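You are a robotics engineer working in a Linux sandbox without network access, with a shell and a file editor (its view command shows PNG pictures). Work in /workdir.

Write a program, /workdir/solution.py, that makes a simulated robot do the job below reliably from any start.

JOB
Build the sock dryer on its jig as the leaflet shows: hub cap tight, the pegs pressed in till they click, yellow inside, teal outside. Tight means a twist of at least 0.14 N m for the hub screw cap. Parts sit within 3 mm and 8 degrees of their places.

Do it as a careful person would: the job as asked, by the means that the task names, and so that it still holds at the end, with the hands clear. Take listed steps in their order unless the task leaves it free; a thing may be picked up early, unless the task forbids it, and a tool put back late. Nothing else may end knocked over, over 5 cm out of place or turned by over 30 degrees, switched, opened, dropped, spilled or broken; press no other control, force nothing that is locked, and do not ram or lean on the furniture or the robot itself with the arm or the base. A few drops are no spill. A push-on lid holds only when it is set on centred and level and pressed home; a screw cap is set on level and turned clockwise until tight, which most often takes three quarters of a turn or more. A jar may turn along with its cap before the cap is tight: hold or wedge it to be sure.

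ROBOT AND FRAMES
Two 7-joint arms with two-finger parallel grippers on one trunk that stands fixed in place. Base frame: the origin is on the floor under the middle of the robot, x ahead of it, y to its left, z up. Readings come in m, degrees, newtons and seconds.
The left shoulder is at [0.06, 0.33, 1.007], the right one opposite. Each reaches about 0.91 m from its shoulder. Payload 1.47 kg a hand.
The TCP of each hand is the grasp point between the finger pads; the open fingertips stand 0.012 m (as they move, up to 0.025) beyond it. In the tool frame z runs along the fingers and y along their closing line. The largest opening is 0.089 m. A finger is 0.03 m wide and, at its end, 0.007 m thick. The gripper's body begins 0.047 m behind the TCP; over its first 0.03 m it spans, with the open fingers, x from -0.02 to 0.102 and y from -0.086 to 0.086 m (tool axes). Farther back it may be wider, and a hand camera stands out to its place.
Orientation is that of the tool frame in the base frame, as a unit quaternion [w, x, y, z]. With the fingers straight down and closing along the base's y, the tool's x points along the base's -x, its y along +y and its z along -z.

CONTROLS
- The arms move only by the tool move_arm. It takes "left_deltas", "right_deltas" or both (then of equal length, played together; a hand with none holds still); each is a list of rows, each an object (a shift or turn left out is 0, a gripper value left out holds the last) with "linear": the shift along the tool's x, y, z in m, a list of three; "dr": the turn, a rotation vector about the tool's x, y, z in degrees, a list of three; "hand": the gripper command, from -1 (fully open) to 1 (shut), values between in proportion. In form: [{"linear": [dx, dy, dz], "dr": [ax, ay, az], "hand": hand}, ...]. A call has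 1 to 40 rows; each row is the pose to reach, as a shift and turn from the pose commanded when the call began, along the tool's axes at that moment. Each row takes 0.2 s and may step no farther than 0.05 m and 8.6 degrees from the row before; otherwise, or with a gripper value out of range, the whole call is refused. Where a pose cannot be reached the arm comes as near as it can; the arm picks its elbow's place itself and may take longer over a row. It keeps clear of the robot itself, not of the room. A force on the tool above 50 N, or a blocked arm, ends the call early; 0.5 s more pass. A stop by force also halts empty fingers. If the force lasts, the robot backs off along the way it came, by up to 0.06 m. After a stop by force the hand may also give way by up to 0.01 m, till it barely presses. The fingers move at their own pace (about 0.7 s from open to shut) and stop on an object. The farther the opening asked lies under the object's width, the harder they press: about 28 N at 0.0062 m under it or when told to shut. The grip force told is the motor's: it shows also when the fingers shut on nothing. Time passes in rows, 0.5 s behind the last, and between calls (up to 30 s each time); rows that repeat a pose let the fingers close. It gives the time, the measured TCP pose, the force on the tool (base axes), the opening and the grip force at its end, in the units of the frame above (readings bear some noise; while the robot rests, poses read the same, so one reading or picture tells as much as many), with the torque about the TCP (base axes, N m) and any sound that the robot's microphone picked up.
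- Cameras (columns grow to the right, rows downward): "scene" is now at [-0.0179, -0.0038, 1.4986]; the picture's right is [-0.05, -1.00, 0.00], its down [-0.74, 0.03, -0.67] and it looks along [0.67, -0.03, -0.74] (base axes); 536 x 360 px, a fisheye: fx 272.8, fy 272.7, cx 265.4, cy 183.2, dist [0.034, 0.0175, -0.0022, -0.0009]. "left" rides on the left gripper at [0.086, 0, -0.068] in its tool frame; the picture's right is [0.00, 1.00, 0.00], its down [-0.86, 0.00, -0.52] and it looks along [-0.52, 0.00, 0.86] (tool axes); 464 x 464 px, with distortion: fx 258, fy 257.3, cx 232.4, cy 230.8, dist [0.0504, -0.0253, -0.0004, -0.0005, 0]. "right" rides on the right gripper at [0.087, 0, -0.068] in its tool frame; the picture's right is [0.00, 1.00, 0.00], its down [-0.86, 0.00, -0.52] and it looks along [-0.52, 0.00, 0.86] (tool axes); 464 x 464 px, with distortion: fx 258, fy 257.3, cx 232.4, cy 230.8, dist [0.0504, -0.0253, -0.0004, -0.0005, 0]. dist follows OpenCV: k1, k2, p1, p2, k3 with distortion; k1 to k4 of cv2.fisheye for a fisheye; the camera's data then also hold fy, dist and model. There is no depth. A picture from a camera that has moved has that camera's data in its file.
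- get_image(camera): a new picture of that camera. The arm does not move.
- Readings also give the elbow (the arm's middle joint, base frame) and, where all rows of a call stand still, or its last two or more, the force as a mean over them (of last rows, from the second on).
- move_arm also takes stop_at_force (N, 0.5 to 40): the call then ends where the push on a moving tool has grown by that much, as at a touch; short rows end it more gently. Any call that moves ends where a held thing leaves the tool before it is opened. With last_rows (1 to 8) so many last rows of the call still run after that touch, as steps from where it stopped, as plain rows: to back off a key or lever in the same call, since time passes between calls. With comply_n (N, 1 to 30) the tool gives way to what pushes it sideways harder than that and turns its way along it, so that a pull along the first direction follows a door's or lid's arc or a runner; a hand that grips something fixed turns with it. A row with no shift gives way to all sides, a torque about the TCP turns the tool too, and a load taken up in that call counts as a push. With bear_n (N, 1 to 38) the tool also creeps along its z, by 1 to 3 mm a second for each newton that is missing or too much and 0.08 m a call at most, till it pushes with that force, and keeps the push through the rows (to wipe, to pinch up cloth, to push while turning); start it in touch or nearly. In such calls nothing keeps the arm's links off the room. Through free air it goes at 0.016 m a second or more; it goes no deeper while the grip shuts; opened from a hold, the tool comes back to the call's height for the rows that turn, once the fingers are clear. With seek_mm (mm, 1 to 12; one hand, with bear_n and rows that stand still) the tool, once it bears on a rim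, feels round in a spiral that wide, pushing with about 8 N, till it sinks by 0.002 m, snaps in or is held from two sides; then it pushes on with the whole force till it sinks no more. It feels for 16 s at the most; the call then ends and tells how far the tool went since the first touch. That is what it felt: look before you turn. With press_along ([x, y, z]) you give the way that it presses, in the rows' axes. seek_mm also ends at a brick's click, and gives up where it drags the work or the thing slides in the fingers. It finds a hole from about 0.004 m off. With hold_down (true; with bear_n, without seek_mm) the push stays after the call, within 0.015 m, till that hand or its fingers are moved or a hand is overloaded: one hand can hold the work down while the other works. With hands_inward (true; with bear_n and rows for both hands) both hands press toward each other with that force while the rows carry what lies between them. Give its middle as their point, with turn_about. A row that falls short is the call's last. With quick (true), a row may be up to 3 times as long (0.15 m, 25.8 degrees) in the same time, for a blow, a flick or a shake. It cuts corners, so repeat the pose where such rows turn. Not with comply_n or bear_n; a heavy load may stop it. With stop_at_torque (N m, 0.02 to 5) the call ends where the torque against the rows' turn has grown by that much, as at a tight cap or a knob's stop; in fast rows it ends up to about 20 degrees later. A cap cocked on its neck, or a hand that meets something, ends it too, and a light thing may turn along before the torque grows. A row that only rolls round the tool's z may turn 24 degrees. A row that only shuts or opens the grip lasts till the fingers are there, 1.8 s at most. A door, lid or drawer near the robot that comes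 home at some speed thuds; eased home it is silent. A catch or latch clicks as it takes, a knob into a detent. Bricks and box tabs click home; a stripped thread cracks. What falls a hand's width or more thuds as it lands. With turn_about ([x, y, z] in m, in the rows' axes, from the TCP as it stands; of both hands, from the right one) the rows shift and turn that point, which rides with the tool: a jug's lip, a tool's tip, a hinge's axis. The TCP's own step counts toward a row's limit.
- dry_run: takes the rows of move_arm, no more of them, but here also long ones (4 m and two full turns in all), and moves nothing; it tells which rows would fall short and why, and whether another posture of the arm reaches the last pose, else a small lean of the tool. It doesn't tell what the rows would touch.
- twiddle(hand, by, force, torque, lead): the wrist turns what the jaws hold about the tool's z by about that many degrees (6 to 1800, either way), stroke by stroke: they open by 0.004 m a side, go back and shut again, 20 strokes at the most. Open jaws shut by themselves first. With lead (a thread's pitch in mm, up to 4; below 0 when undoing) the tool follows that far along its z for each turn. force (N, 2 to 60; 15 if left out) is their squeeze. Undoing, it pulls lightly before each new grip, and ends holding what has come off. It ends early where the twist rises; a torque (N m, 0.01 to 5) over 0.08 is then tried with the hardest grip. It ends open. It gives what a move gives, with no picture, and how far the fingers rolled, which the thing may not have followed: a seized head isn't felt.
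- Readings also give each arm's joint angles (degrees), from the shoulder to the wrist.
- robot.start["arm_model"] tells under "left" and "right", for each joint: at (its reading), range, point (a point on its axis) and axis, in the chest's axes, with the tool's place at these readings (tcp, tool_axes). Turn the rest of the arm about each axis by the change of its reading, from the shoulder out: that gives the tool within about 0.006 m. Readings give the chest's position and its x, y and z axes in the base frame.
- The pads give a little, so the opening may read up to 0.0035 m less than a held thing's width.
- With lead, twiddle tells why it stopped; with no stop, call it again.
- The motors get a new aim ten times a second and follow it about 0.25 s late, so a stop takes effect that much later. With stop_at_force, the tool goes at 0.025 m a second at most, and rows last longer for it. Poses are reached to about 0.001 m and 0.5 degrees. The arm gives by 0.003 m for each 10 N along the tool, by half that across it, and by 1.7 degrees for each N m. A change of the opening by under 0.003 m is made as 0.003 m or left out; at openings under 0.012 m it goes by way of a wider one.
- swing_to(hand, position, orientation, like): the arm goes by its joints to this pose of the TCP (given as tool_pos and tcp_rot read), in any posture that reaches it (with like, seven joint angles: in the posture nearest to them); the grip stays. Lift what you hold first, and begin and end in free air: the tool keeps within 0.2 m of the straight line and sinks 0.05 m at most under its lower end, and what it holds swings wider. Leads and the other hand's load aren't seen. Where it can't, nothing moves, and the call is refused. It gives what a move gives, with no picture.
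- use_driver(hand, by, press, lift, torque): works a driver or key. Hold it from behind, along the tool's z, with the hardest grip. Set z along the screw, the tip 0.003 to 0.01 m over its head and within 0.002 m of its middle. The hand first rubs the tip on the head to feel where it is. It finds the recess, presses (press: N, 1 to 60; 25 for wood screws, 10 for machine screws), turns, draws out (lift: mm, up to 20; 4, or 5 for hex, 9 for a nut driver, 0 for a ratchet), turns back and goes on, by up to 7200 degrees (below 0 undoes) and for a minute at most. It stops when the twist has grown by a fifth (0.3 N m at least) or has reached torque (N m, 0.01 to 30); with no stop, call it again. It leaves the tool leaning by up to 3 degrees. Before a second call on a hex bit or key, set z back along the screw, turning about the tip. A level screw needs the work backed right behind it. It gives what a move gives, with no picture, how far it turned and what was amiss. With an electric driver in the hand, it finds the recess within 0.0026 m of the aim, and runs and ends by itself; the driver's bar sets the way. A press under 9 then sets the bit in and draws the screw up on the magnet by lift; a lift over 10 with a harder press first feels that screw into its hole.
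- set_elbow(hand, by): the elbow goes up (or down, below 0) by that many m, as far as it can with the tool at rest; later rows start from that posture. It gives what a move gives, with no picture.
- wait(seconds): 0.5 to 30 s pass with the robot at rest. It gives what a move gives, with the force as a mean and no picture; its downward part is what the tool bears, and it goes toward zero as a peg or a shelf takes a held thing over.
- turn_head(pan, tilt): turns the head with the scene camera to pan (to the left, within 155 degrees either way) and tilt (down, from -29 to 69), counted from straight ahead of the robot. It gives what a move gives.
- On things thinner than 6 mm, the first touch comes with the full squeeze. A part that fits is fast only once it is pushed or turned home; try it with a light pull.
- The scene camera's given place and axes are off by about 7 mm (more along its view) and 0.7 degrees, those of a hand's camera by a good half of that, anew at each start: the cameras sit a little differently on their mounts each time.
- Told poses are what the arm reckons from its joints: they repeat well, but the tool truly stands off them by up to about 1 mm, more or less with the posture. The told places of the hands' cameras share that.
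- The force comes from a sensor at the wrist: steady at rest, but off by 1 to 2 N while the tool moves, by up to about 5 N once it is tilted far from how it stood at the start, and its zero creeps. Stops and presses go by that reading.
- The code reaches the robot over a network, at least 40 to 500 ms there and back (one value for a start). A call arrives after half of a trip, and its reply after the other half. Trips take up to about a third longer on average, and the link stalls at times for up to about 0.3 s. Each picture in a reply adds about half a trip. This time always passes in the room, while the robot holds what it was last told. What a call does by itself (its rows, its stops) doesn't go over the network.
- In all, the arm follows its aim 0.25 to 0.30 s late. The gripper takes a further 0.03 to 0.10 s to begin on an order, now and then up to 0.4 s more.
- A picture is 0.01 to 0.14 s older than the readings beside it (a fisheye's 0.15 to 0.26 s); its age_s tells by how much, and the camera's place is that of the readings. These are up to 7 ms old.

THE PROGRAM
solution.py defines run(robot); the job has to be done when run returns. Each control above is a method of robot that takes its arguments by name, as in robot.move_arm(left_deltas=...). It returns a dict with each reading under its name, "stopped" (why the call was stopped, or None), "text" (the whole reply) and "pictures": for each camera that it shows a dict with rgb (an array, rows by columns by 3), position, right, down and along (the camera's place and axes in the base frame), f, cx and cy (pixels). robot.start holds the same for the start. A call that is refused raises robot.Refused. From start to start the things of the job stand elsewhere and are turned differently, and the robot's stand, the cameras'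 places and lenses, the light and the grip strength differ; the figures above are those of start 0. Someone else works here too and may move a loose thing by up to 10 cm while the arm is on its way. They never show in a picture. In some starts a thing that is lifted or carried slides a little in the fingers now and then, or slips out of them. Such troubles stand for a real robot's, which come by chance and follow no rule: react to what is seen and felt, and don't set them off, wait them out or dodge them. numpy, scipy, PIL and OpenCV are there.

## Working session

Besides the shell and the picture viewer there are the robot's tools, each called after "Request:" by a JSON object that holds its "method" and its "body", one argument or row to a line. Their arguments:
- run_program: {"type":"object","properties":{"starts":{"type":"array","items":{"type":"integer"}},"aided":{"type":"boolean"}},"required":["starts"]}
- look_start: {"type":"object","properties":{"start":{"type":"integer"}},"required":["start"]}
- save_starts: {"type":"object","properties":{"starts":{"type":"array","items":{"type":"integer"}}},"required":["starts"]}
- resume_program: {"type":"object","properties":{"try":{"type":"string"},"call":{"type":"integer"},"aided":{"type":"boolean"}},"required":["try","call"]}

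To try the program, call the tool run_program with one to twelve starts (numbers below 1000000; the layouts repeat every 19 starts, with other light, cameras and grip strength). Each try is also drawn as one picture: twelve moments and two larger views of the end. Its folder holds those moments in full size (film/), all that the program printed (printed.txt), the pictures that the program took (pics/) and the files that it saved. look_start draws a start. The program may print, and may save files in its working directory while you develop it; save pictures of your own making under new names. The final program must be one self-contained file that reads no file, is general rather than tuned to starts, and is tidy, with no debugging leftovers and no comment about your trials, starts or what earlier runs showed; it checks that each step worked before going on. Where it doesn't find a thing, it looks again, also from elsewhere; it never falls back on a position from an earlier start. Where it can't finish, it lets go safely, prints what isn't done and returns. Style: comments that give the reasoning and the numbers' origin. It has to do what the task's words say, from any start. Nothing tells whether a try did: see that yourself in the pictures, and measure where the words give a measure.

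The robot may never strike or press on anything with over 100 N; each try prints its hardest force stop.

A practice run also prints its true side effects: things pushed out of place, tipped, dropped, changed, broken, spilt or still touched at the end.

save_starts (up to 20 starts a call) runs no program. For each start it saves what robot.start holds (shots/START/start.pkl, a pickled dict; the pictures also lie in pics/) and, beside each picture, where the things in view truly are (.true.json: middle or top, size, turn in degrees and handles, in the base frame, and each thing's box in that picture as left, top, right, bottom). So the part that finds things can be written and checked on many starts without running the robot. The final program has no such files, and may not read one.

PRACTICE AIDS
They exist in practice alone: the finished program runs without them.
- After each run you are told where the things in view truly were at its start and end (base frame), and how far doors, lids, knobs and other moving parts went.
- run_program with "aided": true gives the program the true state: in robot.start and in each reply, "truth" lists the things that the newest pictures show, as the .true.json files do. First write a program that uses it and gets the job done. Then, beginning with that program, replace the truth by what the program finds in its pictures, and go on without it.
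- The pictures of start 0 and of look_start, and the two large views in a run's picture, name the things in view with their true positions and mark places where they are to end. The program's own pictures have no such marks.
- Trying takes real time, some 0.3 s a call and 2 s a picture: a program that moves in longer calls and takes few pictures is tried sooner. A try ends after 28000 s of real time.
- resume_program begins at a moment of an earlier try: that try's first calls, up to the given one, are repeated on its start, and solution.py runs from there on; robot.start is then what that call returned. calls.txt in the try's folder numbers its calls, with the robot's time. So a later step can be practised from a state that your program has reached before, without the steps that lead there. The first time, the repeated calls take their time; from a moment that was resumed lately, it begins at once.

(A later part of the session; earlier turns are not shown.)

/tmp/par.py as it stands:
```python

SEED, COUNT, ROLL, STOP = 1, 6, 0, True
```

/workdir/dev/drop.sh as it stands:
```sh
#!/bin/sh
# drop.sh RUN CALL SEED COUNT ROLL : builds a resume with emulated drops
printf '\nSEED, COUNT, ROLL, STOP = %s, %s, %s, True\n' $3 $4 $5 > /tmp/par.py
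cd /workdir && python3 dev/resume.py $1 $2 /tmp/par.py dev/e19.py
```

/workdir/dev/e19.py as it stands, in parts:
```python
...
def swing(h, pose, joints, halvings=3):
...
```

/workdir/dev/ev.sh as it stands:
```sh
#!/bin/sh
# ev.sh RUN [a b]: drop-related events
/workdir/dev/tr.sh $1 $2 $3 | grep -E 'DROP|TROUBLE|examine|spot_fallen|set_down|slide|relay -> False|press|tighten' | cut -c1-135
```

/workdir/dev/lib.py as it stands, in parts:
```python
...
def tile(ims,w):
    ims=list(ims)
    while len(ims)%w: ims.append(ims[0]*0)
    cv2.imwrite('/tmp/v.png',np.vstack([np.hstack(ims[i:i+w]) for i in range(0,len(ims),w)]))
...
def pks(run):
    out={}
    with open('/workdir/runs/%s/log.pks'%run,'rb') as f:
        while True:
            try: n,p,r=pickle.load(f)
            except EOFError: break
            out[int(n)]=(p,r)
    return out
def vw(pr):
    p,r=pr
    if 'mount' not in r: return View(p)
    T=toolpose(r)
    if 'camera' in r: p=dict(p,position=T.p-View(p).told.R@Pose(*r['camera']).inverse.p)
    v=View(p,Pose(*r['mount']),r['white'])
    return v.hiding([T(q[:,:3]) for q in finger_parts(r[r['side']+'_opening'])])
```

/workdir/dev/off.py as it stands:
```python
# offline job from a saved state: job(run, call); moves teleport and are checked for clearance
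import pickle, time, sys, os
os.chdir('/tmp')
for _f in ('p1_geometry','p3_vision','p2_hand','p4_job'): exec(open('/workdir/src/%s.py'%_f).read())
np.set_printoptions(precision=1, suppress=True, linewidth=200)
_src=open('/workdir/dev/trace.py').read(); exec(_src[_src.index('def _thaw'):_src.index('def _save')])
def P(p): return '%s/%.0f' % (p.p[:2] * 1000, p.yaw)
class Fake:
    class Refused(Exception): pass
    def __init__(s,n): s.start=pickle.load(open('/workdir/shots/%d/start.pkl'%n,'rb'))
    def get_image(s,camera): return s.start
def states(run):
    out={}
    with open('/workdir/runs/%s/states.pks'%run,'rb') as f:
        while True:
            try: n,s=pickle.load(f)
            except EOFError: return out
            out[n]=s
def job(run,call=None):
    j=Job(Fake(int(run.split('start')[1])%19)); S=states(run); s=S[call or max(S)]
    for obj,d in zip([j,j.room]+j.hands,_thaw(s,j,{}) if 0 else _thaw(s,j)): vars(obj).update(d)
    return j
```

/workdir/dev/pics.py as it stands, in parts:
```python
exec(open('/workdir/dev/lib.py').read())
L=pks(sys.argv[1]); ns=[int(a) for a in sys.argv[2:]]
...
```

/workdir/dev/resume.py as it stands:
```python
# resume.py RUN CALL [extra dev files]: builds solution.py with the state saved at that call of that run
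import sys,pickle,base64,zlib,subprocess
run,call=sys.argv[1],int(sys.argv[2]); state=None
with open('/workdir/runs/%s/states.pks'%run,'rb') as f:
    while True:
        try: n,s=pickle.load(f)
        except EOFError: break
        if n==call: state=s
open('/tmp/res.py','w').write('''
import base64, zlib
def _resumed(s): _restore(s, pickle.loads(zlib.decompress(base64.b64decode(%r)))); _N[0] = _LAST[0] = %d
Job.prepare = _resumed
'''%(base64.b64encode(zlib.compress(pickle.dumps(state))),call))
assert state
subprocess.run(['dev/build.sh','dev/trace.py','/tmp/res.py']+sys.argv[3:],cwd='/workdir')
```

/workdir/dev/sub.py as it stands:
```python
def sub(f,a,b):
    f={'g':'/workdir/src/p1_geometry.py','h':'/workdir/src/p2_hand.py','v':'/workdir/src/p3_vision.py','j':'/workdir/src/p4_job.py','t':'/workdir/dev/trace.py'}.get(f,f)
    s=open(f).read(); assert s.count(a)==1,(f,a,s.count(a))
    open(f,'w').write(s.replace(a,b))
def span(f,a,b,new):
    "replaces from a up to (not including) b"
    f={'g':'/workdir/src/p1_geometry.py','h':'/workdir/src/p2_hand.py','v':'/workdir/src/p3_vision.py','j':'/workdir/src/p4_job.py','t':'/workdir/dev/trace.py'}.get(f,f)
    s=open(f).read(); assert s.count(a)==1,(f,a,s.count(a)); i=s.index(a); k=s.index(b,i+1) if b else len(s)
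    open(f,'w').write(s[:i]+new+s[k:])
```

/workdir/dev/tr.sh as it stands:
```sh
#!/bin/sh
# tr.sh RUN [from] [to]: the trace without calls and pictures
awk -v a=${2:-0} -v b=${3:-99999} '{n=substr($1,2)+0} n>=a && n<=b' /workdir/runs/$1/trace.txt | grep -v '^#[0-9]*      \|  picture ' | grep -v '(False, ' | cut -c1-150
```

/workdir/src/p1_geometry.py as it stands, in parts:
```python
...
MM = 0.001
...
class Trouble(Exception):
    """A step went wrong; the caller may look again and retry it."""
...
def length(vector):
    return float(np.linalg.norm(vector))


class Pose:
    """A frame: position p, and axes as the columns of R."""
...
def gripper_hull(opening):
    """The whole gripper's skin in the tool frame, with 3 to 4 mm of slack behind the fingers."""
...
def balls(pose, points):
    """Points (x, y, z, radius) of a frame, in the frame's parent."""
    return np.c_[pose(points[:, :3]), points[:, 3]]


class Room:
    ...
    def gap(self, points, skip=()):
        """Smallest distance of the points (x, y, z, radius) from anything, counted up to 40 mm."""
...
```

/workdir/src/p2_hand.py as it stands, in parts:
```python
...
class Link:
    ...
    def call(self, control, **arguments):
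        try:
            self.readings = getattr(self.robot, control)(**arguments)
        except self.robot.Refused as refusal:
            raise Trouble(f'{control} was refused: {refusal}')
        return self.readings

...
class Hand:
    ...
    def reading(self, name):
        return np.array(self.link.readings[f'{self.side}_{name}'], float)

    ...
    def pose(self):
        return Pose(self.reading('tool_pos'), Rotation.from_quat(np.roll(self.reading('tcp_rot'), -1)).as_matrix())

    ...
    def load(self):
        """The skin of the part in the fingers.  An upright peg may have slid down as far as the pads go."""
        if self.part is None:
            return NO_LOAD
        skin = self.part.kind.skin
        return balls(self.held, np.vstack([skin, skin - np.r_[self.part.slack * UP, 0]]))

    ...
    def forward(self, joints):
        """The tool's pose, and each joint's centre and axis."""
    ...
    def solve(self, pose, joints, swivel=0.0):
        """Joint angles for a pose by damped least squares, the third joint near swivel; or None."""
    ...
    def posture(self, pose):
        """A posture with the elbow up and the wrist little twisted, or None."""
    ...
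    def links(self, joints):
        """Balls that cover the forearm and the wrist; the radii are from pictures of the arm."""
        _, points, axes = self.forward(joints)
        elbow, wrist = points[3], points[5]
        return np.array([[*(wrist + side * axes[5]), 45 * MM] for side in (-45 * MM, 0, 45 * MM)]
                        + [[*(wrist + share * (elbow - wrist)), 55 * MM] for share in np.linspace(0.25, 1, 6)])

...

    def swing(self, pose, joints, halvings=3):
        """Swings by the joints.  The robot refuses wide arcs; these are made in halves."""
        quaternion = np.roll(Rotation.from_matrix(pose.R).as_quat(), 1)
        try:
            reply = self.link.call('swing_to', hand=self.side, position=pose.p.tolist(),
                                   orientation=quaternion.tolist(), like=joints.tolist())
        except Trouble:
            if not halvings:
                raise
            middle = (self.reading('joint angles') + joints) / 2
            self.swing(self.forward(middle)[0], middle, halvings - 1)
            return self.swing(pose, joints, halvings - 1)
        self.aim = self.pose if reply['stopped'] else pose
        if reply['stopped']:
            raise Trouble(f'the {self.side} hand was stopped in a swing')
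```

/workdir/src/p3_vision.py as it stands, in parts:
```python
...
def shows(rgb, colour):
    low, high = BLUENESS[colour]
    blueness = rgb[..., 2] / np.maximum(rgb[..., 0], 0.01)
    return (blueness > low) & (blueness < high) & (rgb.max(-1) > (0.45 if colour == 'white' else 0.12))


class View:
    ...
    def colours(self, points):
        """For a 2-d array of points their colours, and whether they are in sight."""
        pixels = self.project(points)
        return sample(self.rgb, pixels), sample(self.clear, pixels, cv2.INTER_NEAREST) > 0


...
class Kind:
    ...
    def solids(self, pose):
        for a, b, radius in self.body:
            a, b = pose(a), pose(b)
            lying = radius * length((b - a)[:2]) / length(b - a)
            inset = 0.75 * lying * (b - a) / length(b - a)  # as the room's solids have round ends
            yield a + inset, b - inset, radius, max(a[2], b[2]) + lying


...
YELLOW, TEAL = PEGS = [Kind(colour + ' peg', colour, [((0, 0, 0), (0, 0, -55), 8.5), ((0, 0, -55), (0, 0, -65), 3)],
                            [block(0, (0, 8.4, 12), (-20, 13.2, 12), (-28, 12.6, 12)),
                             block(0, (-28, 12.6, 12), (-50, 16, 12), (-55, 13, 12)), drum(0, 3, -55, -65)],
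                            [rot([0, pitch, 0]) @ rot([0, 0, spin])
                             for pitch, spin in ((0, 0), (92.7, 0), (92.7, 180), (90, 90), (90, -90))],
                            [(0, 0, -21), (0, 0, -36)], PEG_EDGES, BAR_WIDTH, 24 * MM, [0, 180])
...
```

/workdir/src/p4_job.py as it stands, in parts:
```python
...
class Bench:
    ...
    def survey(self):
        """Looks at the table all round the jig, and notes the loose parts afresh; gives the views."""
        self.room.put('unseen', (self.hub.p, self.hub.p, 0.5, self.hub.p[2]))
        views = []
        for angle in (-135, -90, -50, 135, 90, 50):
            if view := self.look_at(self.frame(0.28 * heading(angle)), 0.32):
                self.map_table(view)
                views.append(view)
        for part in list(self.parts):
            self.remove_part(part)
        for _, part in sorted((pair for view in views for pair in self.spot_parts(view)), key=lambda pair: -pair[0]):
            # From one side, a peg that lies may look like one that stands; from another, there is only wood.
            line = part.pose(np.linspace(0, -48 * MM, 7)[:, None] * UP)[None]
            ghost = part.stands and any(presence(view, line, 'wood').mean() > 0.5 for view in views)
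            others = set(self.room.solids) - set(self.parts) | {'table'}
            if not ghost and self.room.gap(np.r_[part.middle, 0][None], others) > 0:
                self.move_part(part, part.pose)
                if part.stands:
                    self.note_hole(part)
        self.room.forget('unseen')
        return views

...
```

Request:
{"method": "resume_program", "body": {
  "try": "037_start67",
  "call": 517
}}

```text
start 67: the program ran to its end; ended at 2102 s after 753 calls; force stops 0; side effects: none; picture: runs/042_start67/film.png
truly, at the start (base frame, m): sock dryer arm middle [0.509, 0.247, 0.739], turned 93.0 degrees; sock dryer arm middle [0.597, 0.318, 0.739], turned 81.0 degrees; sock dryer arm middle [0.662, 0.348, 0.739], turned 79.0 degrees; sock dryer arm middle [0.72, 0.311, 0.739], turned 88.0 degrees; sock dryer arm middle [0.765, 0.347, 0.739], turned 86.0 degrees; sock dryer arm middle [0.859, 0.297, 0.739], turned 89.0 degrees; yellow sock peg middle [0.604, -0.228, 0.767], turned 0.0 degrees; teal sock peg middle [0.712, -0.228, 0.767], turned 0.0 degrees; yellow sock peg middle [0.604, -0.27, 0.767], turned 0.0 degrees; teal sock peg middle [0.712, -0.27, 0.767], turned 0.0 degrees; yellow sock peg middle [0.604, -0.312, 0.767], turned 0.0 degrees; teal sock peg middle [0.712, -0.312, 0.767], turned 0.0 degrees; yellow sock peg middle [0.658, -0.228, 0.767], turned 0.0 degrees; teal sock peg middle [0.766, -0.228, 0.767], turned 0.0 degrees; yellow sock peg middle [0.658, -0.27, 0.767], turned 0.0 degrees; teal sock peg middle [0.766, -0.27, 0.767], turned 0.0 degrees
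truly, at the end (base frame, m): sock dryer arm middle [0.709, -0.06, 0.817], turned -89.0 degrees; sock dryer arm middle [0.786, 0.077, 0.817], turned 32.0 degrees; sock dryer arm middle [0.787, -0.015, 0.817], turned -30.0 degrees; sock dryer arm middle [0.708, 0.119, 0.817], turned 90.0 degrees; sock dryer arm middle [0.633, -0.017, 0.817], turned -148.0 degrees; sock dryer arm middle [0.63, 0.073, 0.817], turned 151.0 degrees; yellow sock peg middle [0.788, 0.078, 0.846], turned 33.0 degrees; yellow sock peg middle [0.789, -0.017, 0.849], turned -30.0 degrees; teal sock peg middle [0.708, 0.184, 0.846], turned 90.0 degrees; yellow sock peg middle [0.708, 0.121, 0.846], turned 91.0 degrees; teal sock peg middle [0.71, -0.126, 0.846], turned 90.0 degrees; yellow sock peg middle [0.631, -0.018, 0.846], turned 32.0 degrees; teal sock peg middle [0.841, 0.111, 0.846], turned 32.0 degrees; yellow sock peg middle [0.56, -0.015, 0.814], turned -136.0 degrees; teal sock peg middle [0.758, -0.19, 0.736], turned 84.0 degrees; yellow sock peg middle [0.708, -0.062, 0.848], turned 90.0 degrees
Looking again, as emulated slip.
Looking again, as emulated slip.
Looking again, as emulated slip.
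Looking again, as the teal peg is not where it was.
Looking again, as emulated slip.
Looking again, as the teal peg is not where it was.
Looking again, as the teal peg is not where it was.
Looking again, as the teal peg is not where it was.
Looking again, as the teal peg is not where it was.
Looking again, as the teal peg is not where it was.
Giving up, as the teal peg is not where it was.
Not done: 2 x teal peg still to be fitted.
```

```bash
cd /workdir; dev/ev.sh 042_start67 | head -70
```

```text
#528 DROP teal peg [ 780.4 -132.6  956.7]
#530 fit_one TROUBLE emulated slip
#576 spot_fallen 3 0.93 0.77 1s
#576 examine -> (array([ 833.7, -169.4,  729.6]), 'teal peg [ 829.2 -157.6  735.6] rest3 yaw 105')
#576 relay -> False
#607 press -> (True, 'dz 0.1', array([ 0.8,  0.4, 22.2]))
#611 relay -> False
#623 DROP teal peg [ 762.4  -47.2 1004.5]
#625 fit_one TROUBLE emulated slip
#670 spot_fallen 3 0.95 0.76 1s
#670 examine -> (array([ 833.7, -169.4,  729.6]), 'teal peg [ 829.3 -157.6  735.6] rest3 yaw 104')
#670 relay -> False
#704 press -> (True, 'dz -1.3', array([-0.5, -0.3,  0.5]))
#708 relay -> False
#722 DROP teal peg [ 799.6 -154.4  948.2]
#724 fit_one TROUBLE emulated slip
#769 spot_fallen 3 0.94 0.77 1s
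#769 examine -> (array([ 833.7, -169.4,  729.6]), 'teal peg [ 829.2 -157.3  735.6] rest3 yaw 105')
#769 relay -> False
#800 press -> (True, 'dz -0.5', array([ 1.1,  0.3, 17.7]))
#804 relay -> False
#809 measure TROUBLE the teal peg is not where it was
#809 fit_one TROUBLE the teal peg is not where it was
#860 spot_fallen 4 0.87 0.77 2s
#860 examine -> (array([ 764.6, -192.4,  729.6]), 'teal peg [ 762.8 -190.1  735.6] rest3 yaw -6')
#870 spot_fallen 3 0.95 0.76 1s
#870 examine -> (array([ 833.7, -169.4,  729.6]), 'teal peg [ 829.3 -157.6  735.6] rest3 yaw 105')
#870 relay -> False
#870 relay -> False
#870 relay -> False
#870 slide ('[ 838.7 -193.6  735.6]/14.7', array([ -0., -65.,   0.]), 'tilt 24 yaw 13')
#890 spot_fallen 3 0.92 0.78 1s
#890 examine -> (array([ 829.3, -222.6,  729.6]), 'teal peg [ 830.3 -221.8  735.6] rest3 yaw 105')
#890 slide -> [ 838.5 -258.7  735.6]/14.4
#890 relay -> False
#890 relay -> False
#890 relay -> False
#890 slide ('[ 839.8 -257.8  735.6]/14.7', array([ -0., -40.,   0.]), 'tilt 24 yaw 8')
#910 spot_fallen 3 0.91 0.79 1s
#910 examine -> (array([ 829.8, -261.9,  729.6]), 'teal peg [ 831.  -259.2  735.6] rest3 yaw 105')
#910 slide -> [ 839.8 -297.8  735.6]/15.5
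#910 relay -> False
#910 relay -> False
#910 relay -> False
#910 slide ('[ 840.5 -295.2  735.6]/14.7', array([ -22.6, -128. ,    0. ]), 'tilt 24 yaw 5')
#930 spot_fallen 3 0.91 0.79 2s
#930 examine -> (array([ 808. , -387.6,  729.6]), 'teal peg [ 826.2 -351.1  735.6] rest3 yaw 104')
#930 slide -> [ 817.5 -423.6  735.6]/14.7
#930 relay -> False
#930 relay -> False
#930 relay -> False
#930 slide ('[ 835.3 -387.2  735.6]/14.1', array([-68.9, -57.9,   0. ]), 'tilt 24 yaw -2')
#959 spot_fallen 5 0.92 0.81 4s
#959 examine -> (array([ 756.8, -409.3,  729.6]), 'teal peg [ 790.1 -385.3  735.6] rest3 yaw 107')
#959 slide -> [ 765.5 -445.5  735.6]/13.4
#959 relay -> False
#968 set_down ('teal peg [560.7 244.3 735.6] rest3 yaw -120', 'right', 30, 30, 0.014)
#976 relay -> False
#986 set_down ('teal peg [ 658.1 -227.6  762.4] rest0 yaw 60', 'left', -15, 75, 0.0157)
#994 relay -> False
#1008 DROP teal peg [ 565.3   66.1 1065. ]
#1010 fit_one TROUBLE emulated slip
#1066 spot_fallen 5 0.77 0.64 2s
#1066 examine -> (array([595.8,  10.6, 807.6]), 'teal peg [587.5  18.6 813.6] rest3 yaw 134')
#1076 set_down ('teal peg [ 526.5 -357.7  735.6] rest3 yaw 150', 'right', 0, 0, 0.0151)
#1090 set_down ('teal peg [ 659.1 -227.2  763.2] rest0 yaw 100', 'right', -30, 60, 0.0157)
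#1127 press -> (True, 'dz 0.6', array([-0.6,  0.5, 17.3]))
#1136 measure TROUBLE the teal peg is not where it was
#1136 fit_one TROUBLE the teal peg is not where it was
#1162 measure TROUBLE the teal peg is not where it was
```

```bash
cd /workdir && dev/tr.sh 042_start67 1127 1190 | grep -v '^#[0-9]*   fit' | cut -c1-130; dev/tr.sh 042_start67 500 1130 | grep -E 'survey|plan' | cut -c1-100; python3 - <<'E'
exec(open('/workdir/dev/lib.py').read())
L=pks('042_start67'); ks=[k for k in L if 1130<k<1166]; print(ks)
ims=[]
for k in (ks[0],ks[1],ks[2],ks[3]):
    im=np.ascontiguousarray(L[k][0]['rgb'][::-1,::-1,::-1]); cv2.putText(im,str(k),(5,20),0,0.7,(0,0,255),2); ims.append(im)
tile(ims,2)
E
```

```text
#1127 press -> (True, 'dz 0.6', array([-0.6,  0.5, 17.3]))
#1127 ease (array([ -3.4,  -1.6, -15.6]), array([-0.2,  0.7, -0. ]))
#1128 ease -> (array([-0.3,  0. ,  0.5]), array([0. , 0.2, 0.2]), array([0.5, 0.2, 2.5]))
#1131 fit_one STATE 1131 teal peg t=1850
#1131 plan -> ('teal peg', 'right', '[ 765.4 -185.4  799.5]/85.2', 'slot 150', 'yaw 85', 'lean', 15, 180)
#1136 measure TROUBLE the teal peg is not where it was
#1136 fit_one TROUBLE the teal peg is not where it was
#1157 survey -> t t
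#1157 fit_one STATE 1156 teal peg t=1883
#1157 plan -> ('teal peg', 'right', '[ 765.1 -185.4  799.6]/83.6', 'slot 150', 'yaw 84', 'lean', 12, 180)
#1162 measure TROUBLE the teal peg is not where it was
#1162 fit_one TROUBLE the teal peg is not where it was
#1183 survey -> t t
#1183 fit_one STATE 1182 teal peg t=1932
#1183 plan -> ('teal peg', 'right', '[ 765.7 -185.3  799.7]/-96.7', 'slot 150', 'yaw 83', 'lean', 15, 0)
#1188 measure TROUBLE the teal peg is not where it was
#1188 fit_one TROUBLE the teal peg is not where it was
#517 plan -> ('teal peg', 'right', '[ 712.2 -310.8  799.7]/0.7', 'slot 90', 'yaw 1', 'lean', 60, 0)
#552 survey -> t t t t t
#576 plan -> ('teal peg', 'right', '[ 712.2 -268.9  799.7]/1.9', 'slot 90', 'yaw 2', 'lean', 60, 0)
#611 plan -> ('teal peg', 'right', '[ 712.1 -227.5  799.8]/-1.2', 'slot -30', 'yaw -1', 'lean', 60, 
#646 survey -> t t t t
#670 plan -> ('teal peg', 'right', '[ 766.3 -311.2  799.5]/0.6', 'slot -30', 'yaw 1', 'lean', 60, 0)
#708 plan -> ('teal peg', 'right', '[ 766.2 -269.   799.7]/-0.4', 'slot 30', 'yaw -0', 'lean', 57, 0
#745 survey -> t t t
#769 plan -> ('teal peg', 'right', '[ 766.2 -227.5  799.6]/0.4', 'slot 30', 'yaw 0', 'lean', 57, 0)
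#804 plan -> ('teal peg', 'right', '[ 765.6 -185.4  799.8]/83.0', 'slot -90', 'yaw 83', 'lean', 15, 
#830 survey -> t
#870 plan -> None
#890 plan -> None
#910 plan -> None
#930 plan -> None
#994 plan -> ('teal peg', 'right', '[ 658.1 -227.6  799.6]/60.0', 'slot 150', 'yaw 60', 'lean', 0, 1
#1032 survey -> t t
#1098 plan -> ('teal peg', 'right', '[ 659.1 -227.2  800.4]/100.0', 'slot -90', 'yaw -80', 'lean', 0
[1136, 1141, 1144, 1147, 1151, 1154, 1157, 1162]
```

View /tmp/v.png

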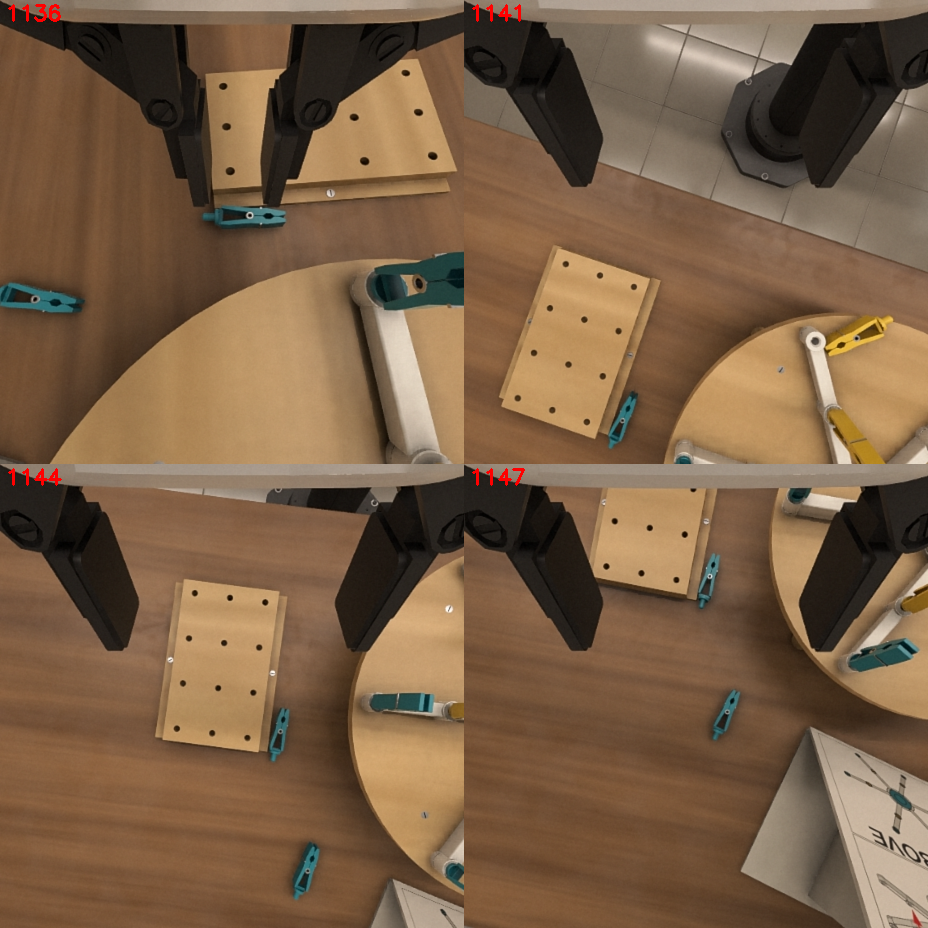

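```bash
cd /workdir && python3 - <<'E'
exec(open('/workdir/dev/lib.py').read())
L=pks('042_start67')
for k in sorted(L):
    p,r=L[k]
    if 'mount' not in r: continue
    v=vw(L[k]); line=np.array([[.631,.076,z] for z in np.linspace(.835,.87,6)])[None]
    rgb,seen=v.colours(line)
    if seen.all(): print(k,int(shows(rgb,'yellow').sum()),end=' | ')
E
echo; awk '{n=substr($1,2)+0} n>=1000 && n<=1014' runs/042_start67/trace.txt | cut -c1-170 | grep -v 'fit\|picture'; grep -n 'press' runs/037_start67/trace.txt | head -6 | cut -c1-100;  grep -n 'heard' runs/042_start67/trace.txt | cut -c1-15,90-220 | tail -8
```

```text
556 4 | 559 6 | 563 3 | 566 4 | 591 0 | 650 3 | 653 6 | 657 4 | 660 3 | 749 4 | 752 6 | 756 3 | 759 4 | 834 2 | 837 6 | 841 3 | 844 3 | 1036 0 | 1039 0 | 1043 0 | 1046 0 | 1049 0 | 1057 0 | 1062 0 | 1066 0 | 1072 0 | 
#1000 measure -> (True, '[ 659.1 -227.2  800.4]/60.0')
#1001      move_ r 1  [ 659.7 -227.2  835.4] F [-0.4 -0.4  0.4] Tz 0.03 w 0.024 
#1002      move_ r 9 {'stop_at_force': 6} [ 659.3 -227.4  794.4] F [-0.3 -0.2  0. ] Tz 0.04 w 0.024 
#1003      move_ r 2  [ 659.1 -227.2  795.1] F [-0.3 -0.2  0. ] Tz 0.04 w 0.0119 
#1004      move_ r 6 {'stop_at_force': 6} [ 659.6 -227.2  823. ] F [ 0.  -0.1 -0.2] Tz 0.03 w 0.0119 
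#1006 hold [0. 0. 0.] [0. 0. 0.]
#1007      move_ r 2  [ 659.8 -227.3  861.9] F [-0.3  0.2 -0.2] Tz 0.03 w 0.0119 
#1008      swing r 0  [ 565.3   66.1 1059.7] F [ 0.  -0.4  0.3] Tz 0.02 w 0.0119 
#1008 DROP teal peg [ 565.3   66.1 1065. ]
#1009      move_ r 3  [ 546.8   82.1 1059.3] F [0.2 0.2 0.2] Tz 0.04 w 0.0599 ['heard: thud']
#1010      move_ r 2  [ 546.9   81.9 1059.1] F [-0.1  0.3  0.2] Tz 0.03 w 0.0 
#1011      move_ r 2  [ 546.9   81.9 1059.1] F [0.  0.2 0. ] Tz 0.03 w 0.0119 
#1012      move_ r 2  [ 546.9   81.9 1059.1] F [0.1 0.1 0.3] Tz 0.03 w 0.0888 
#1013      swing r 0  [ 488.4 -186.9  948. ] F [-0.6 -0.3 -0.5] Tz 0.02 w 0.0888 
404:#357 press -> (True, 'dz 0.0', array([ 0.5, -0.4, 17.5]))
447:#391 press -> (True, 'dz -0.6', array([ 0. ,  0.5, 20.1]))
491:#426 press -> (True, 'dz -0.5', array([-2.2, -0.6, 19.9]))
529:#455 press -> (True, 'dz -1.1', array([ 0.1,  1. , 14.6]))
566:#483 press -> (True, 'dz 0.5', array([ 0.5,  0.3, 11.5]))
605:#513 press -> (True, 'dz 0.0', array([ 3. ,  1.3, 14.4]))
95:#607      mo snap']
120:#624      mrd: thud']
199:#704      m2.6] F [-0.5 -0.3  0.5] Tz 0.04 w 0.0119 ['heard: snap', 'stopped in row 1 (right hand): the force on the tool changed by as much a
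226:#723      mrd: thud']
302:#800      m snap']
510:#978      sd: pop']
550:#1009      : thud']
674:#1127      ard: snap']
```

```bash
cd /workdir && awk '{n=substr($1,2)+0} n>=968 && n<=992' runs/042_start67/trace.txt | grep -v 'fit \|picture' | cut -c1-150; python3 - <<'E'
exec(open('/workdir/dev/off.py').read())
import re
j=job('042_start67',976); h=j.hands[1]
print({k:v[:,5].max().round(3) for k,v in j.room.solids.items() if isinstance(k,tuple) and k[0] is YELLOW}.values())
E
sed -n '455,463p' runs/042_start67/calls.txt | cut -c1-200; grep -n 'swing_to' runs/042_start67/calls.txt | awk -F: '$1>=972 && $1<=982' | cut -c1-260
```

```text
#968      move_ r 6 {'stop_at_force': 6} [ 795.7 -400.6  788.3] F [-0.1  0.3 -0.4] Tz 0.03 w 0.014 
#968 set_down ('teal peg [560.7 244.3 735.6] rest3 yaw -120', 'right', 30, 30, 0.014)
#969      move_ r 4  [ 796.1 -400.   877.9] F [-0.3  0.2  0.1] Tz 0.06 w 0.014 
#970      swing r 0  [568.7 259.  998. ] F [-0.3  0.   0.3] Tz 0.01 w 0.014 
#971      move_ r 9  [568.9 258.3 788.5] F [0.  0.3 0.2] Tz 0.01 w 0.014 
#972      move_ r 3 {'stop_at_force': 6} [569.1 258.2 776.5] F [-0.4  0.1  0.4] Tz 0.0 w 0.014 
#972 lower -> 0.0
#973      move_ r 11 {'stop_at_force': 4} [569.7 258.5 760.2] F [-0.4  0.1  0.7] Tz 0.0 w 0.014 ['stopped in row 11 (right hand): the force on the too
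#973 touch -> -0.1
#974      move_ r 2  [569.7 258.5 760.2] F [-0.3 -0.1 -0.1] Tz 0.01 w 0.024 
#975      move_ r 3 {'stop_at_force': 6} [569.3 258.7 774.5] F [-0.1  0.4 -0.1] Tz 0.0 w 0.024 
#976      move_ r 2  [568.2 258.4 799.8] F [-0.2 -0.2 -0.4] Tz 0.03 w 0.024 
#976 relay -> True
#976 fit_one STATE 976 teal peg t=1586
#976 relay -> False
#977      move_ r 3  [567.4 258.7 864.6] F [-0.3  0.1 -0.2] Tz 0.01 w 0.024 
#978      swing r 0  [ 224.3 -615.6 1057. ] F [-0.3 -0.1  0.1] Tz 0.03 w 0.024 ['heard: pop']
#979      move_ l 2  [ 225.4  615.4 1056.8] F [ 0.6 -1.   1.1] Tz -0.03 w 0.0243 
#980      swing l 0  [568.8 259.9 803.8] F [ 0.9 -1.3  1. ] Tz -0.08 w 0.0243 
#982 measure -> (True, '[580.1 276.4 735.6]/150.0')
#983      move_ l 1  [569.8 258.1 781.8] F [ 1.1 -0.7  0.8] Tz -0.07 w 0.0243 
#984      move_ l 5 {'stop_at_force': 6} [569.9 258.7 759.5] F [ 1.  -0.9  1.1] Tz -0.07 w 0.0243 
#985      move_ l 2  [569.9 258.7 759.5] F [ 0.8 -1.3  1.2] Tz -0.06 w 0.0157 
#986      move_ l 6 {'stop_at_force': 6} [569.8 258.1 788. ] F [ 0.7 -1.1  0.8] Tz -0.07 w 0.0157 
#986 set_down ('teal peg [ 658.1 -227.6  762.4] rest0 yaw 60', 'left', -15, 75, 0.0157)
#987      move_ l 7  [570.  258.7 948.2] F [ 1.2 -1.3  1. ] Tz -0.08 w 0.0157 
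#988      swing l 0  [ 637.1 -215.7  967.4] F [ 2.9 -4.4  0.6] Tz 0.32 w 0.0157 
#989      move_ l 7  [ 637.9 -215.6  807.4] F [ 2.8 -4.5  0.7] Tz 0.36 w 0.0157 
#990      move_ l 3 {'stop_at_force': 6} [ 637.9 -215.9  795. ] F [ 3.2 -4.3  0.8] Tz 0.3 w 0.0157 
#990 lower -> 0.0
#991      move_ l 11 {'stop_at_force': 4} [ 638.6 -216.2  779.5] F [ 3.1 -4.6  1.5] Tz 0.32 w 0.0157 ['stopped in row 11 (left hand): the force on the
#991 touch -> 0.3
#992      move_ l 2  [ 638.1 -215.2  779.3] F [ 3.1 -4.2  1.2] Tz 0.29 w 0.0243 
dict_values([np.float64(0.878), np.float64(0.878), np.float64(0.878), np.float64(0.878), np.float64(0.878), np.float64(0.878)])
455 726.5 s move_arm
456 727.8 s move_arm
457 729.0 s move_arm
458 730.0 s move_arm
459 731.2 s move_arm
460 733.6 s swing_to
461 734.6 s wait
462 734.7 s get_image
463 735.6 s move_arm
979:979 1595.7 s swing_to
981:981 1600.3 s swing_to
```

```bash
cd /workdir && python3 - <<'E'
exec(open('/workdir/dev/off.py').read())
import pickle
j=job('042_start67',976); h=j.hands[1]
L={}
with open('/workdir/runs/042_start67/log.pks','rb') as f:
    while True:
        try: n,p,r=pickle.load(f)
        except EOFError: break
        L[int(n)]=r
last=np.array(L[982]['right_joint angles']); print(last)
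start=Pose([.5674,.2587,.8646],h.aim.R); first=h.solve(start,*(lambda q:(q,q[2]))(h.posture(h.aim))); print(first, h.aim.yaw)
peg=np.array([[.631,.076,z] for z in np.linspace(.823,.878,8)])
for s in np.linspace(0,0.4,11):
    q=first+s*(last-first); p=h.forward(q)[0]
    d=lambda B: (np.linalg.norm(B[:,None,:3]-peg,axis=2)-B[:,3:]).min()*1000-8
    print('%.2f'%s,p.p*1000,'hull %.0f links %.0f'%(d(balls(p,gripper_hull(.024))),d(h.links(q))), '%.0f'%(h.gap(p,.024)*1000))
E
sed -n '977,981p' runs/042_start67/calls.txt
```

```text
[-60.1 -29.2   0.1 129.4   0.   79.7   0. ]
[ 48.4  49.9   0.   71.7  11.7  29.4 -20.4] 60.174686463255185
0.00 [567.4 258.7 864.6] hull 110 links 164 40
0.04 [602.  212.2 879.9] hull 66 links 165 40
0.08 [631.9 163.2 894.8] hull 41 links 180 40
0.12 [656.9 112.1 909.3] hull 30 links 204 22
0.16 [676.9  59.6 923.2] hull 27 links 227 29
0.20 [691.7   6.1 936.6] hull 71 links 250 40
0.24 [701.4 -47.8 949.5] hull 122 links 278 40
0.28 [ 706.  -101.6  961.7] hull 174 links 310 40
0.32 [ 705.5 -154.8  973.3] hull 223 links 345 40
0.36 [ 700.2 -206.9  984.3] hull 269 links 380 40
0.40 [ 690.2 -257.3  994.6] hull 314 links 416 40
977 1585.5 s move_arm
978 1592.7 s move_arm
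979 1595.7 s swing_to
980 1597.4 s move_arm
981 1600.3 s swing_to
```

```bash
cd /workdir && cat > /tmp/ed.py <<'E'
exec(open('/workdir/dev/sub.py').read())
span('h', '''    def swing(self, pose, joints, halvings=3):''', None, '''    def swing(self, pose, joints, halvings=3):
        """Swings by the joints, all in step.

        Where that arc would lead far from the straight line, the robot would refuse it or choose another
        way than the one that was checked; so it is made in halves."""
        middle = (self.reading('joint angles') + joints) / 2
        halfway = self.forward(middle)[0]
        if not halvings or length(halfway.p - (self.pose.p + pose.p) / 2) < 0.1:
            try:
                reply = self.link.call('swing_to', hand=self.side, position=pose.p.tolist(), like=joints.tolist(),
                                       orientation=np.roll(Rotation.from_matrix(pose.R).as_quat(), 1).tolist())
            except Trouble:
                if not halvings:
                    raise
            else:
                self.aim = self.pose if reply['stopped'] else pose
                if reply['stopped']:
                    raise Trouble(f'the {self.side} hand was stopped in a swing')
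                return
        self.swing(halfway, middle, halvings - 1)
        self.swing(pose, joints, halvings - 1)
''')
span('j', '''            # From one side, a peg that lies may look''', '''            others = set(''', '''            # Seen along its length, a peg that lies looks like one that stands elsewhere.
            ghost = (part.stands and len(self.holes) >= 12
                     and min(length(hole - part.pose.p) for hole in self.holes) > 6 * MM)
''')
E
python3 /tmp/ed.py; dev/drop.sh 037_start66 510 2 5 0
```

```text
(no output)
```

Request:
{"method": "resume_program", "body": {
  "try": "037_start66",
  "call": 510
}}

```text
start 66: the program ran to its end; ended at 2758 s after 1074 calls; force stops 1, the hardest at 50 N; side effects: none; picture: runs/043_start66/film.png
truly, at the start (base frame, m): sock dryer arm middle [0.568, 0.225, 0.739], turned 94.0 degrees; sock dryer arm middle [0.61, 0.316, 0.739], turned 92.0 degrees; sock dryer arm middle [0.674, 0.246, 0.739], turned 87.0 degrees; sock dryer arm middle [0.728, 0.359, 0.739], turned 91.0 degrees; sock dryer arm middle [0.771, 0.354, 0.739], turned 88.0 degrees; sock dryer arm middle [0.847, 0.323, 0.739], turned 116.0 degrees; yellow sock peg middle [0.604, -0.228, 0.767], turned 0.0 degrees; teal sock peg middle [0.712, -0.228, 0.767], turned 0.0 degrees; yellow sock peg middle [0.604, -0.27, 0.767], turned 0.0 degrees; teal sock peg middle [0.712, -0.27, 0.767], turned 0.0 degrees; yellow sock peg middle [0.604, -0.312, 0.767], turned 0.0 degrees; teal sock peg middle [0.712, -0.312, 0.767], turned 0.0 degrees; yellow sock peg middle [0.658, -0.228, 0.767], turned 0.0 degrees; teal sock peg middle [0.766, -0.228, 0.767], turned 0.0 degrees; yellow sock peg middle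 [0.658, -0.27, 0.767], turned 0.0 degrees; teal sock peg middle [0.766, -0.27, 0.767], turned 0.0 degrees
truly, at the end (base frame, m): sock dryer arm middle [0.717, 0.118, 0.824], turned 86.0 degrees; sock dryer arm middle [0.699, -0.06, 0.825], turned -97.0 degrees; sock dryer arm middle [0.639, 0.084, 0.822], turned 142.0 degrees; sock dryer arm middle [0.791, 0.066, 0.826], turned 25.0 degrees; sock dryer arm middle [0.78, -0.025, 0.829], turned -38.0 degrees; sock dryer arm middle [0.626, -0.003, 0.822], turned -160.0 degrees; yellow sock peg middle [0.794, 0.068, 0.855], turned 25.0 degrees; teal sock peg middle [0.717, -0.118, 0.736], turned 119.0 degrees; yellow sock peg middle [0.781, -0.028, 0.857], turned -38.0 degrees; teal sock peg middle [0.721, 0.185, 0.849], turned 85.0 degrees; yellow sock peg middle [0.717, 0.122, 0.852], turned 86.0 degrees; teal sock peg middle [0.851, 0.094, 0.854], turned 24.0 degrees; yellow sock peg middle [0.621, -0.004, 0.851], turned 21.0 degrees; teal sock peg middle [0.585, 0.125, 0.846], turned 142.0 degrees; yellow sock peg middle [0.635, 0.086, 0.85], turned -38.0 degrees; teal sock peg middle [0.778, 0.024, 0.814], turned -16.0 degrees
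Looking again, as emulated slip.
Looking again, as emulated slip.
Looking again, as emulated slip.
Looking again, as emulated slip.
Looking again, as emulated slip.
Looking again, as the teal peg is not where it was put.
Looking again, as the teal peg is not where it was put.
Not done: 1 x teal peg still to be fitted.
```

```bash
cd /workdir && dev/ev.sh 043_start66 | grep -v 'relay -> False\|spot_fallen\|emulated' | sed 's/array//g; s/teal peg //g; s/  */ /g' | cut -c1-112 | head -48; grep -n 'stopped' runs/043_start66/trace.txt | grep -v 'stop_at' | cut -c1-220
```

```text
#523 DROP [ 784.3 -229. 930.1]
#578 examine -> (([ 825. , -216. , 729.7]), '[ 832.8 -204.4 737.1] rest1 yaw 55')
#610 press -> (True, 'dz -0.7', ([ 1.9, -0.1, 21.1]))
#627 DROP [727.9 -23.1 976.5]
#681 examine -> (([ 829.6, -205.8, 729.7]), '[ 833. -204.3 737.1] rest1 yaw 55')
#690 examine -> (([794.9, -92.1, 807.7]), '[789.1 -82.7 813.7] rest3 yaw 121')
#719 press -> (True, 'dz -0.9', ([ 0.5, -0.5, 16.2]))
#737 DROP [ 796.5 56.2 1016.8]
#791 examine -> (([ 825. , -216. , 729.7]), '[ 833.2 -204.7 737.1] rest1 yaw 54')
#801 examine -> (([795.1, -97.1, 807.7]), '[789.8 -82.9 813.7] rest3 yaw 121')
#813 examine -> (([785.1, 22.6, 807.7]), '[783.5 22.6 819.2] rest3 askew [-0. 1. 0.3] yaw 73')
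#846 press -> (True, 'dz -0.7', ([ 0.8, 2.2, 21.7]))
#859 set_down ('[ 766.6 -311.8 762.5] rest0 yaw 0', 'right', -30, 63, 0.012)
#881 DROP [ 800.1 -213.8 941.9]
#935 examine -> (([ 885.6, -228.5, 729.7]), '[ 877.6 -232.5 737.1] rest1 yaw -160')
#945 examine -> (([789.6, -87.3, 807.7]), '[789.1 -82.8 813.7] rest3 yaw 121')
#957 examine -> (([780.5, 12.4, 807.7]), '[783.2 22.3 819.2] rest3 askew [-0.1 1. 0.3] yaw 73')
#968 set_down ('[555.8 363.4 737.1] rest1 yaw -120', 'right', 52, 52, 0.012)
#989 set_down ('[ 658.4 -269.8 762.4] rest0 yaw -40', 'left', -30, 63, 0.012)
#1064 press -> (True, 'dz 0.0', ([ 0.8, 0.9, 11.9]))
#1068 slide ('[ 808.1 -114.8 813.7]/30.8', ([-30.6, -25.7, 0. ]), 'tilt 24 yaw 19')
#1099 examine -> (([ 758.4, -108.5, 807.7]), '[ 759.2 -108. 813.7] rest3 yaw 122')
#1099 slide -> [ 777.5 -140.5 813.7]/30.8
#1108 set_down ('[558.2 303.4 735.7] rest3 yaw -120', 'right', 30, 30, 0.0156)
#1127 set_down ('[ 658.4 -227.9 762.4] rest0 yaw 60', 'left', -15, 75, 0.016)
#1160 DROP [ 718.2 -168.2 918.1]
#1219 examine -> (([ 758.8, -188.7, 729.7]), '[ 747.5 -184.9 735.7] rest3 yaw 163')
#1231 examine -> (([785.1, 22.6, 807.7]), '[783.5 22.3 819.2] rest3 askew [-0.1 1. 0.3] yaw 74')
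#1233 slide ('[ 783.1 -195.8 735.7]/73.0', ([-84.6, 30.8, 0. ]), 'tilt 45 yaw -12')
#1263 examine -> (([ 663. , -154.4, 729.7]), False)
#1263 slide TROUBLE the is not where it was put
#1263 fit_one TROUBLE the is not where it was put
#1320 examine -> (([ 733.8, -189.7, 729.7]), '[ 728.8 -188.1 735.7] rest3 yaw 168')
#1332 examine -> (([780.5, 12.4, 807.7]), '[783.3 22.5 819.2] rest3 askew [-0.1 1. 0.3] yaw 73')
#1334 slide ('[ 765.3 -195.9 735.7]/78.0', ([-177.3, 31.3, 0. ]), 'tilt 12 yaw 62')
#1364 examine -> (([ 551.6, -157.7, 729.7]), False)
#1364 slide TROUBLE the is not where it was put
#1364 fit_one TROUBLE the is not where it was put
#1422 examine -> (([ 637.7, -163.7, 729.7]), '[ 629.2 -161.3 735.7] rest3 yaw 169')
#1433 examine -> (([785.1, 22.6, 807.7]), '[782.9 22.2 818.7] rest3 askew [-0.1 1. 0.3] yaw 73')
#1435 slide ('[ 665.8 -168.1 735.7]/79.5', ([-90., 0., 0.]), 'tilt 12 yaw 77')
#1469 examine -> (([ 538.6, -161.7, 729.7]), '[ 583.9 -148.7 735.7] rest3 yaw 167')
#1469 slide -> [ 575.3 -168.5 735.7]/79.5
#1481 set_down ('[678.1 308.4 735.7] rest3 yaw 180', 'left', 52, 52, 0.0144)
#1497 set_down ('[ 658.8 -227.6 762.6] rest0 yaw 60', 'left', -15, 75, 0.016)
#1569 press -> (True, 'dz -0.2', ([-0.1, 0.8, 11. ]))
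#1572 set_down ('[ 658.7 -228. 762.5] rest0 yaw 60', 'right', 3, 3, 0.012)
#1574 lower TROUBLE the right hand fell short
```

```bash
cd /workdir && grep -n '50 N\|blocked\|pop\|thud\|crack' runs/043_start66/trace.txt | sed 's/^[0-9]*://; s/  */ /g' | cut -c1-200 | grep -v thud; awk '{n=substr($1,2)+0} n>=1535 && n<=1582' runs/043_start66/trace.txt | grep -v 'fit \|picture' | sed 's/  */ /g; s/stop_at_//' | cut -c1-125 | awk 'NR<16 || NR>28' ; dev/tr.sh 043_start66 1000 1062 | grep 'touch\|seated\|plan\|lower' | cut -c1-90
```

```text
#1446 move_ r 18 {'stop_at_force': 10} [ 573.7 -151.6 767.7] F [-1.7 0.8 1.4] Tz -0.03 w 0.0 ['stopped in row 15 (right hand): the force on the tool passed its limit at 50 N (the readings are from aft
#1573 move_ r 5 [ 697.2 -131.6 1014.4] F [-0.8 0.7 -6.9] Tz -0.01 w 0.012 ['heard: pop']
#1535 move_ l 2 [ 637.3 -217.2 778.7] F [-0.3 -0.6 -0.2] Tz 0.08 w 0.0244 
#1536 move_ l 3 {'force': 6} [ 637.3 -216.9 792.2] F [-0.4 -0.7 -0.4] Tz 0.1 w 0.0244 
#1537 move_ l 2 [ 637. -216.7 817.6] F [-0.4 -0.6 -0.1] Tz 0.09 w 0.0244 
#1537 relay -> True
#1537 fit_one STATE 1537 teal peg t=2667
#1537 relay -> False
#1537 plan -> ('teal peg', 'right', '[ 658.8 -227.6 799.9]/60.0', 'slot -90', 'yaw -120', 'lean', 3, 0)
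#1538 move_ l 3 [ 637.1 -216.1 882.2] F [-0.3 -0.6 -0.6] Tz 0.07 w 0.0244 
#1539 swing l 0 [791.6 61.2 963.1] F [ 0. -0.1 0. ] Tz 0.04 w 0.0244 
#1540 swing l 0 [ 740.3 374.4 1021. ] F [ 0. -0.4 -0.1] Tz 0.04 w 0.0244 
#1541 swing l 0 [ 515.3 588.5 1050.2] F [-0.3 -0.6 -0.3] Tz 0.03 w 0.0244 
#1542 swing l 0 [ 225.2 614.8 1056.9] F [-0.4 -0.4 -0.1] Tz -0.01 w 0.0244 
#1543 move_ r 2 [ 224.8 -615.6 1057. ] F [-1. 0.3 -0.8] Tz -0.01 w 0.024 
#1544 swing r 0 [ 500.2 -538. 992.2] F [-0.8 0.7 -0.9] Tz 0.0 w 0.024 
#1545 swing r 0 [ 658.9 -228.7 840.6] F [-1. 0.7 -0.7] Tz 0.0 w 0.024 
#1561 move_ r 16 {'force': 4} [ 709.1 -125.2 889.2] F [-1.5 0.3 -0.8] Tz -0.01 w 0.012 
#1561 lower -> 0.0
#1562 move_ r 11 {'force': 4} [ 708.9 -125. 879.6] F [-0.9 0.6 -1. ] Tz 0.0 w 0.012 ['stopped in row 8 (right hand): the forc
#1563 move_ r 6 {'force': 4} [ 709.4 -124.9 879.6] F [-1.1 0.4 -0.7] Tz -0.01 w 0.012 ['stopped in row 4 (right hand): the fo
#1563 touch -> 6.6
#1564 move_ r 1 [ 709.3 -124.9 879.6] F [-1.2 0.5 3. ] Tz -0.01 w 0.012 
#1565 move_ r 1 [ 710. -125. 878.2] F [-2.6 0.7 5.8] Tz 0.0 w 0.012 
#1566 move_ r 1 [ 709.7 -124.8 877.5] F [-3.2 -0.4 8.6] Tz -0.01 w 0.012 
#1567 move_ r 1 [ 709.8 -124.9 877.1] F [-4.1 0. 10.9] Tz -0.02 w 0.012 
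#1568 move_ r 1 [ 709.9 -125.2 876.6] F [-3.5 0.4 13.1] Tz -0.01 w 0.012 
#1569 move_ r 1 [ 709.8 -125.1 872.8] F [-0.1 0.8 11. ] Tz -0.06 w 0.012 ['heard: snap']
#1569 press -> (True, 'dz -0.2', array([-0.1, 0.8, 11. ]))
#1569 ease (array([ -2.2, -0.6, -11.2]), array([-0.3, 0.4, 0.1]))
#1570 move_ r 12 [ 709.4 -125.3 872.8] F [-1.2 0.5 1.4] Tz -0.03 w 0.012 
#1570 ease -> (array([-0.2, -0.1, -0.2]), array([0.2, 0.1, 0. ]), array([-1.2, 0.5, 1.4]))
#1571 move_ r 7 {'force': 6} [ 708.7 -124.4 900.1] F [-1.2 3.1 -3.3] Tz -0.02 w 0.012 
#1572 move_ r 1 {'force': 6} [ 710.5 -127.2 904. ] F [-1. 0.7 -2.3] Tz -0.01 w 0.012 
#1572 set_down ('teal peg [ 658.7 -228. 762.5] rest0 yaw 60', 'right', 3, 3, 0.012)
#1573 move_ r 5 [ 697.2 -131.6 1014.4] F [-0.8 0.7 -6.9] Tz -0.01 w 0.012 ['heard: pop']
#1574 move_ r 1 [ 696.4 -130.2 1032.9] F [-1.1 0.6 -1.6] Tz -0.01 w 0.012 
#1574 lower TROUBLE the right hand fell short
#1574 set_down TROUBLE the right hand fell short
#1575 move_ r 40 {'force': 4} [ 696.8 -131. 954.7] F [-1.2 0.4 -1.1] Tz -0.01 w 0.012 
#1576 move_ r 40 {'force': 4} [ 697.7 -131.5 885.7] F [-1.2 0.6 0.3] Tz -0.02 w 0.012 ['stopped in row 38 (right hand): the f
#1577 move_ r 40 {'force': 4} [ 697.5 -131.5 885.6] F [-1.8 0.7 0.8] Tz -0.02 w 0.012 ['stopped in row 4 (right hand): the fo
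#1577 touch -> 155.9
#1578 move_ r 2 [ 697.2 -131.1 884.7] F [-1.2 0.5 -0.9] Tz -0.02 w 0.024 ['heard: thud']
#1579 move_ r 3 {'force': 6} [ 696.8 -131.2 898.6] F [-1.2 0.7 -0.8] Tz -0.03 w 0.024 
#1580 move_ r 2 [ 696.4 -131.1 924. ] F [-1.2 0.5 -1.2] Tz -0.02 w 0.024 
#1581 swing r 0 [ 540.4 -513.1 1041. ] F [-1.4 0.5 -0.9] Tz -0.02 w 0.024 
#1582 swing r 0 [ 226.4 -615.8 1057.1] F [-1.2 0.4 -0.9] Tz -0.01 w 0.024 
#1000 touch -> 10.4
#1004 touch -> 10.0
#1008 touch -> 9.6
#1012 touch -> 10.2
#1016 touch -> 10.3
#1020 touch -> 10.3
#1024 touch -> 10.2
#1028 lower -> 0.0
#1029 touch -> 0.2
#1032 plan -> ('teal peg', 'right', '[ 658.4 -269.8  799.7]/-40.0', 'slot 30', 'yaw -40', 
#1051 fit_seated_arm -> [-0.3  0.7  0.3]/0.5
#1054 lower -> 0.0
#1056 touch -> 6.0
```

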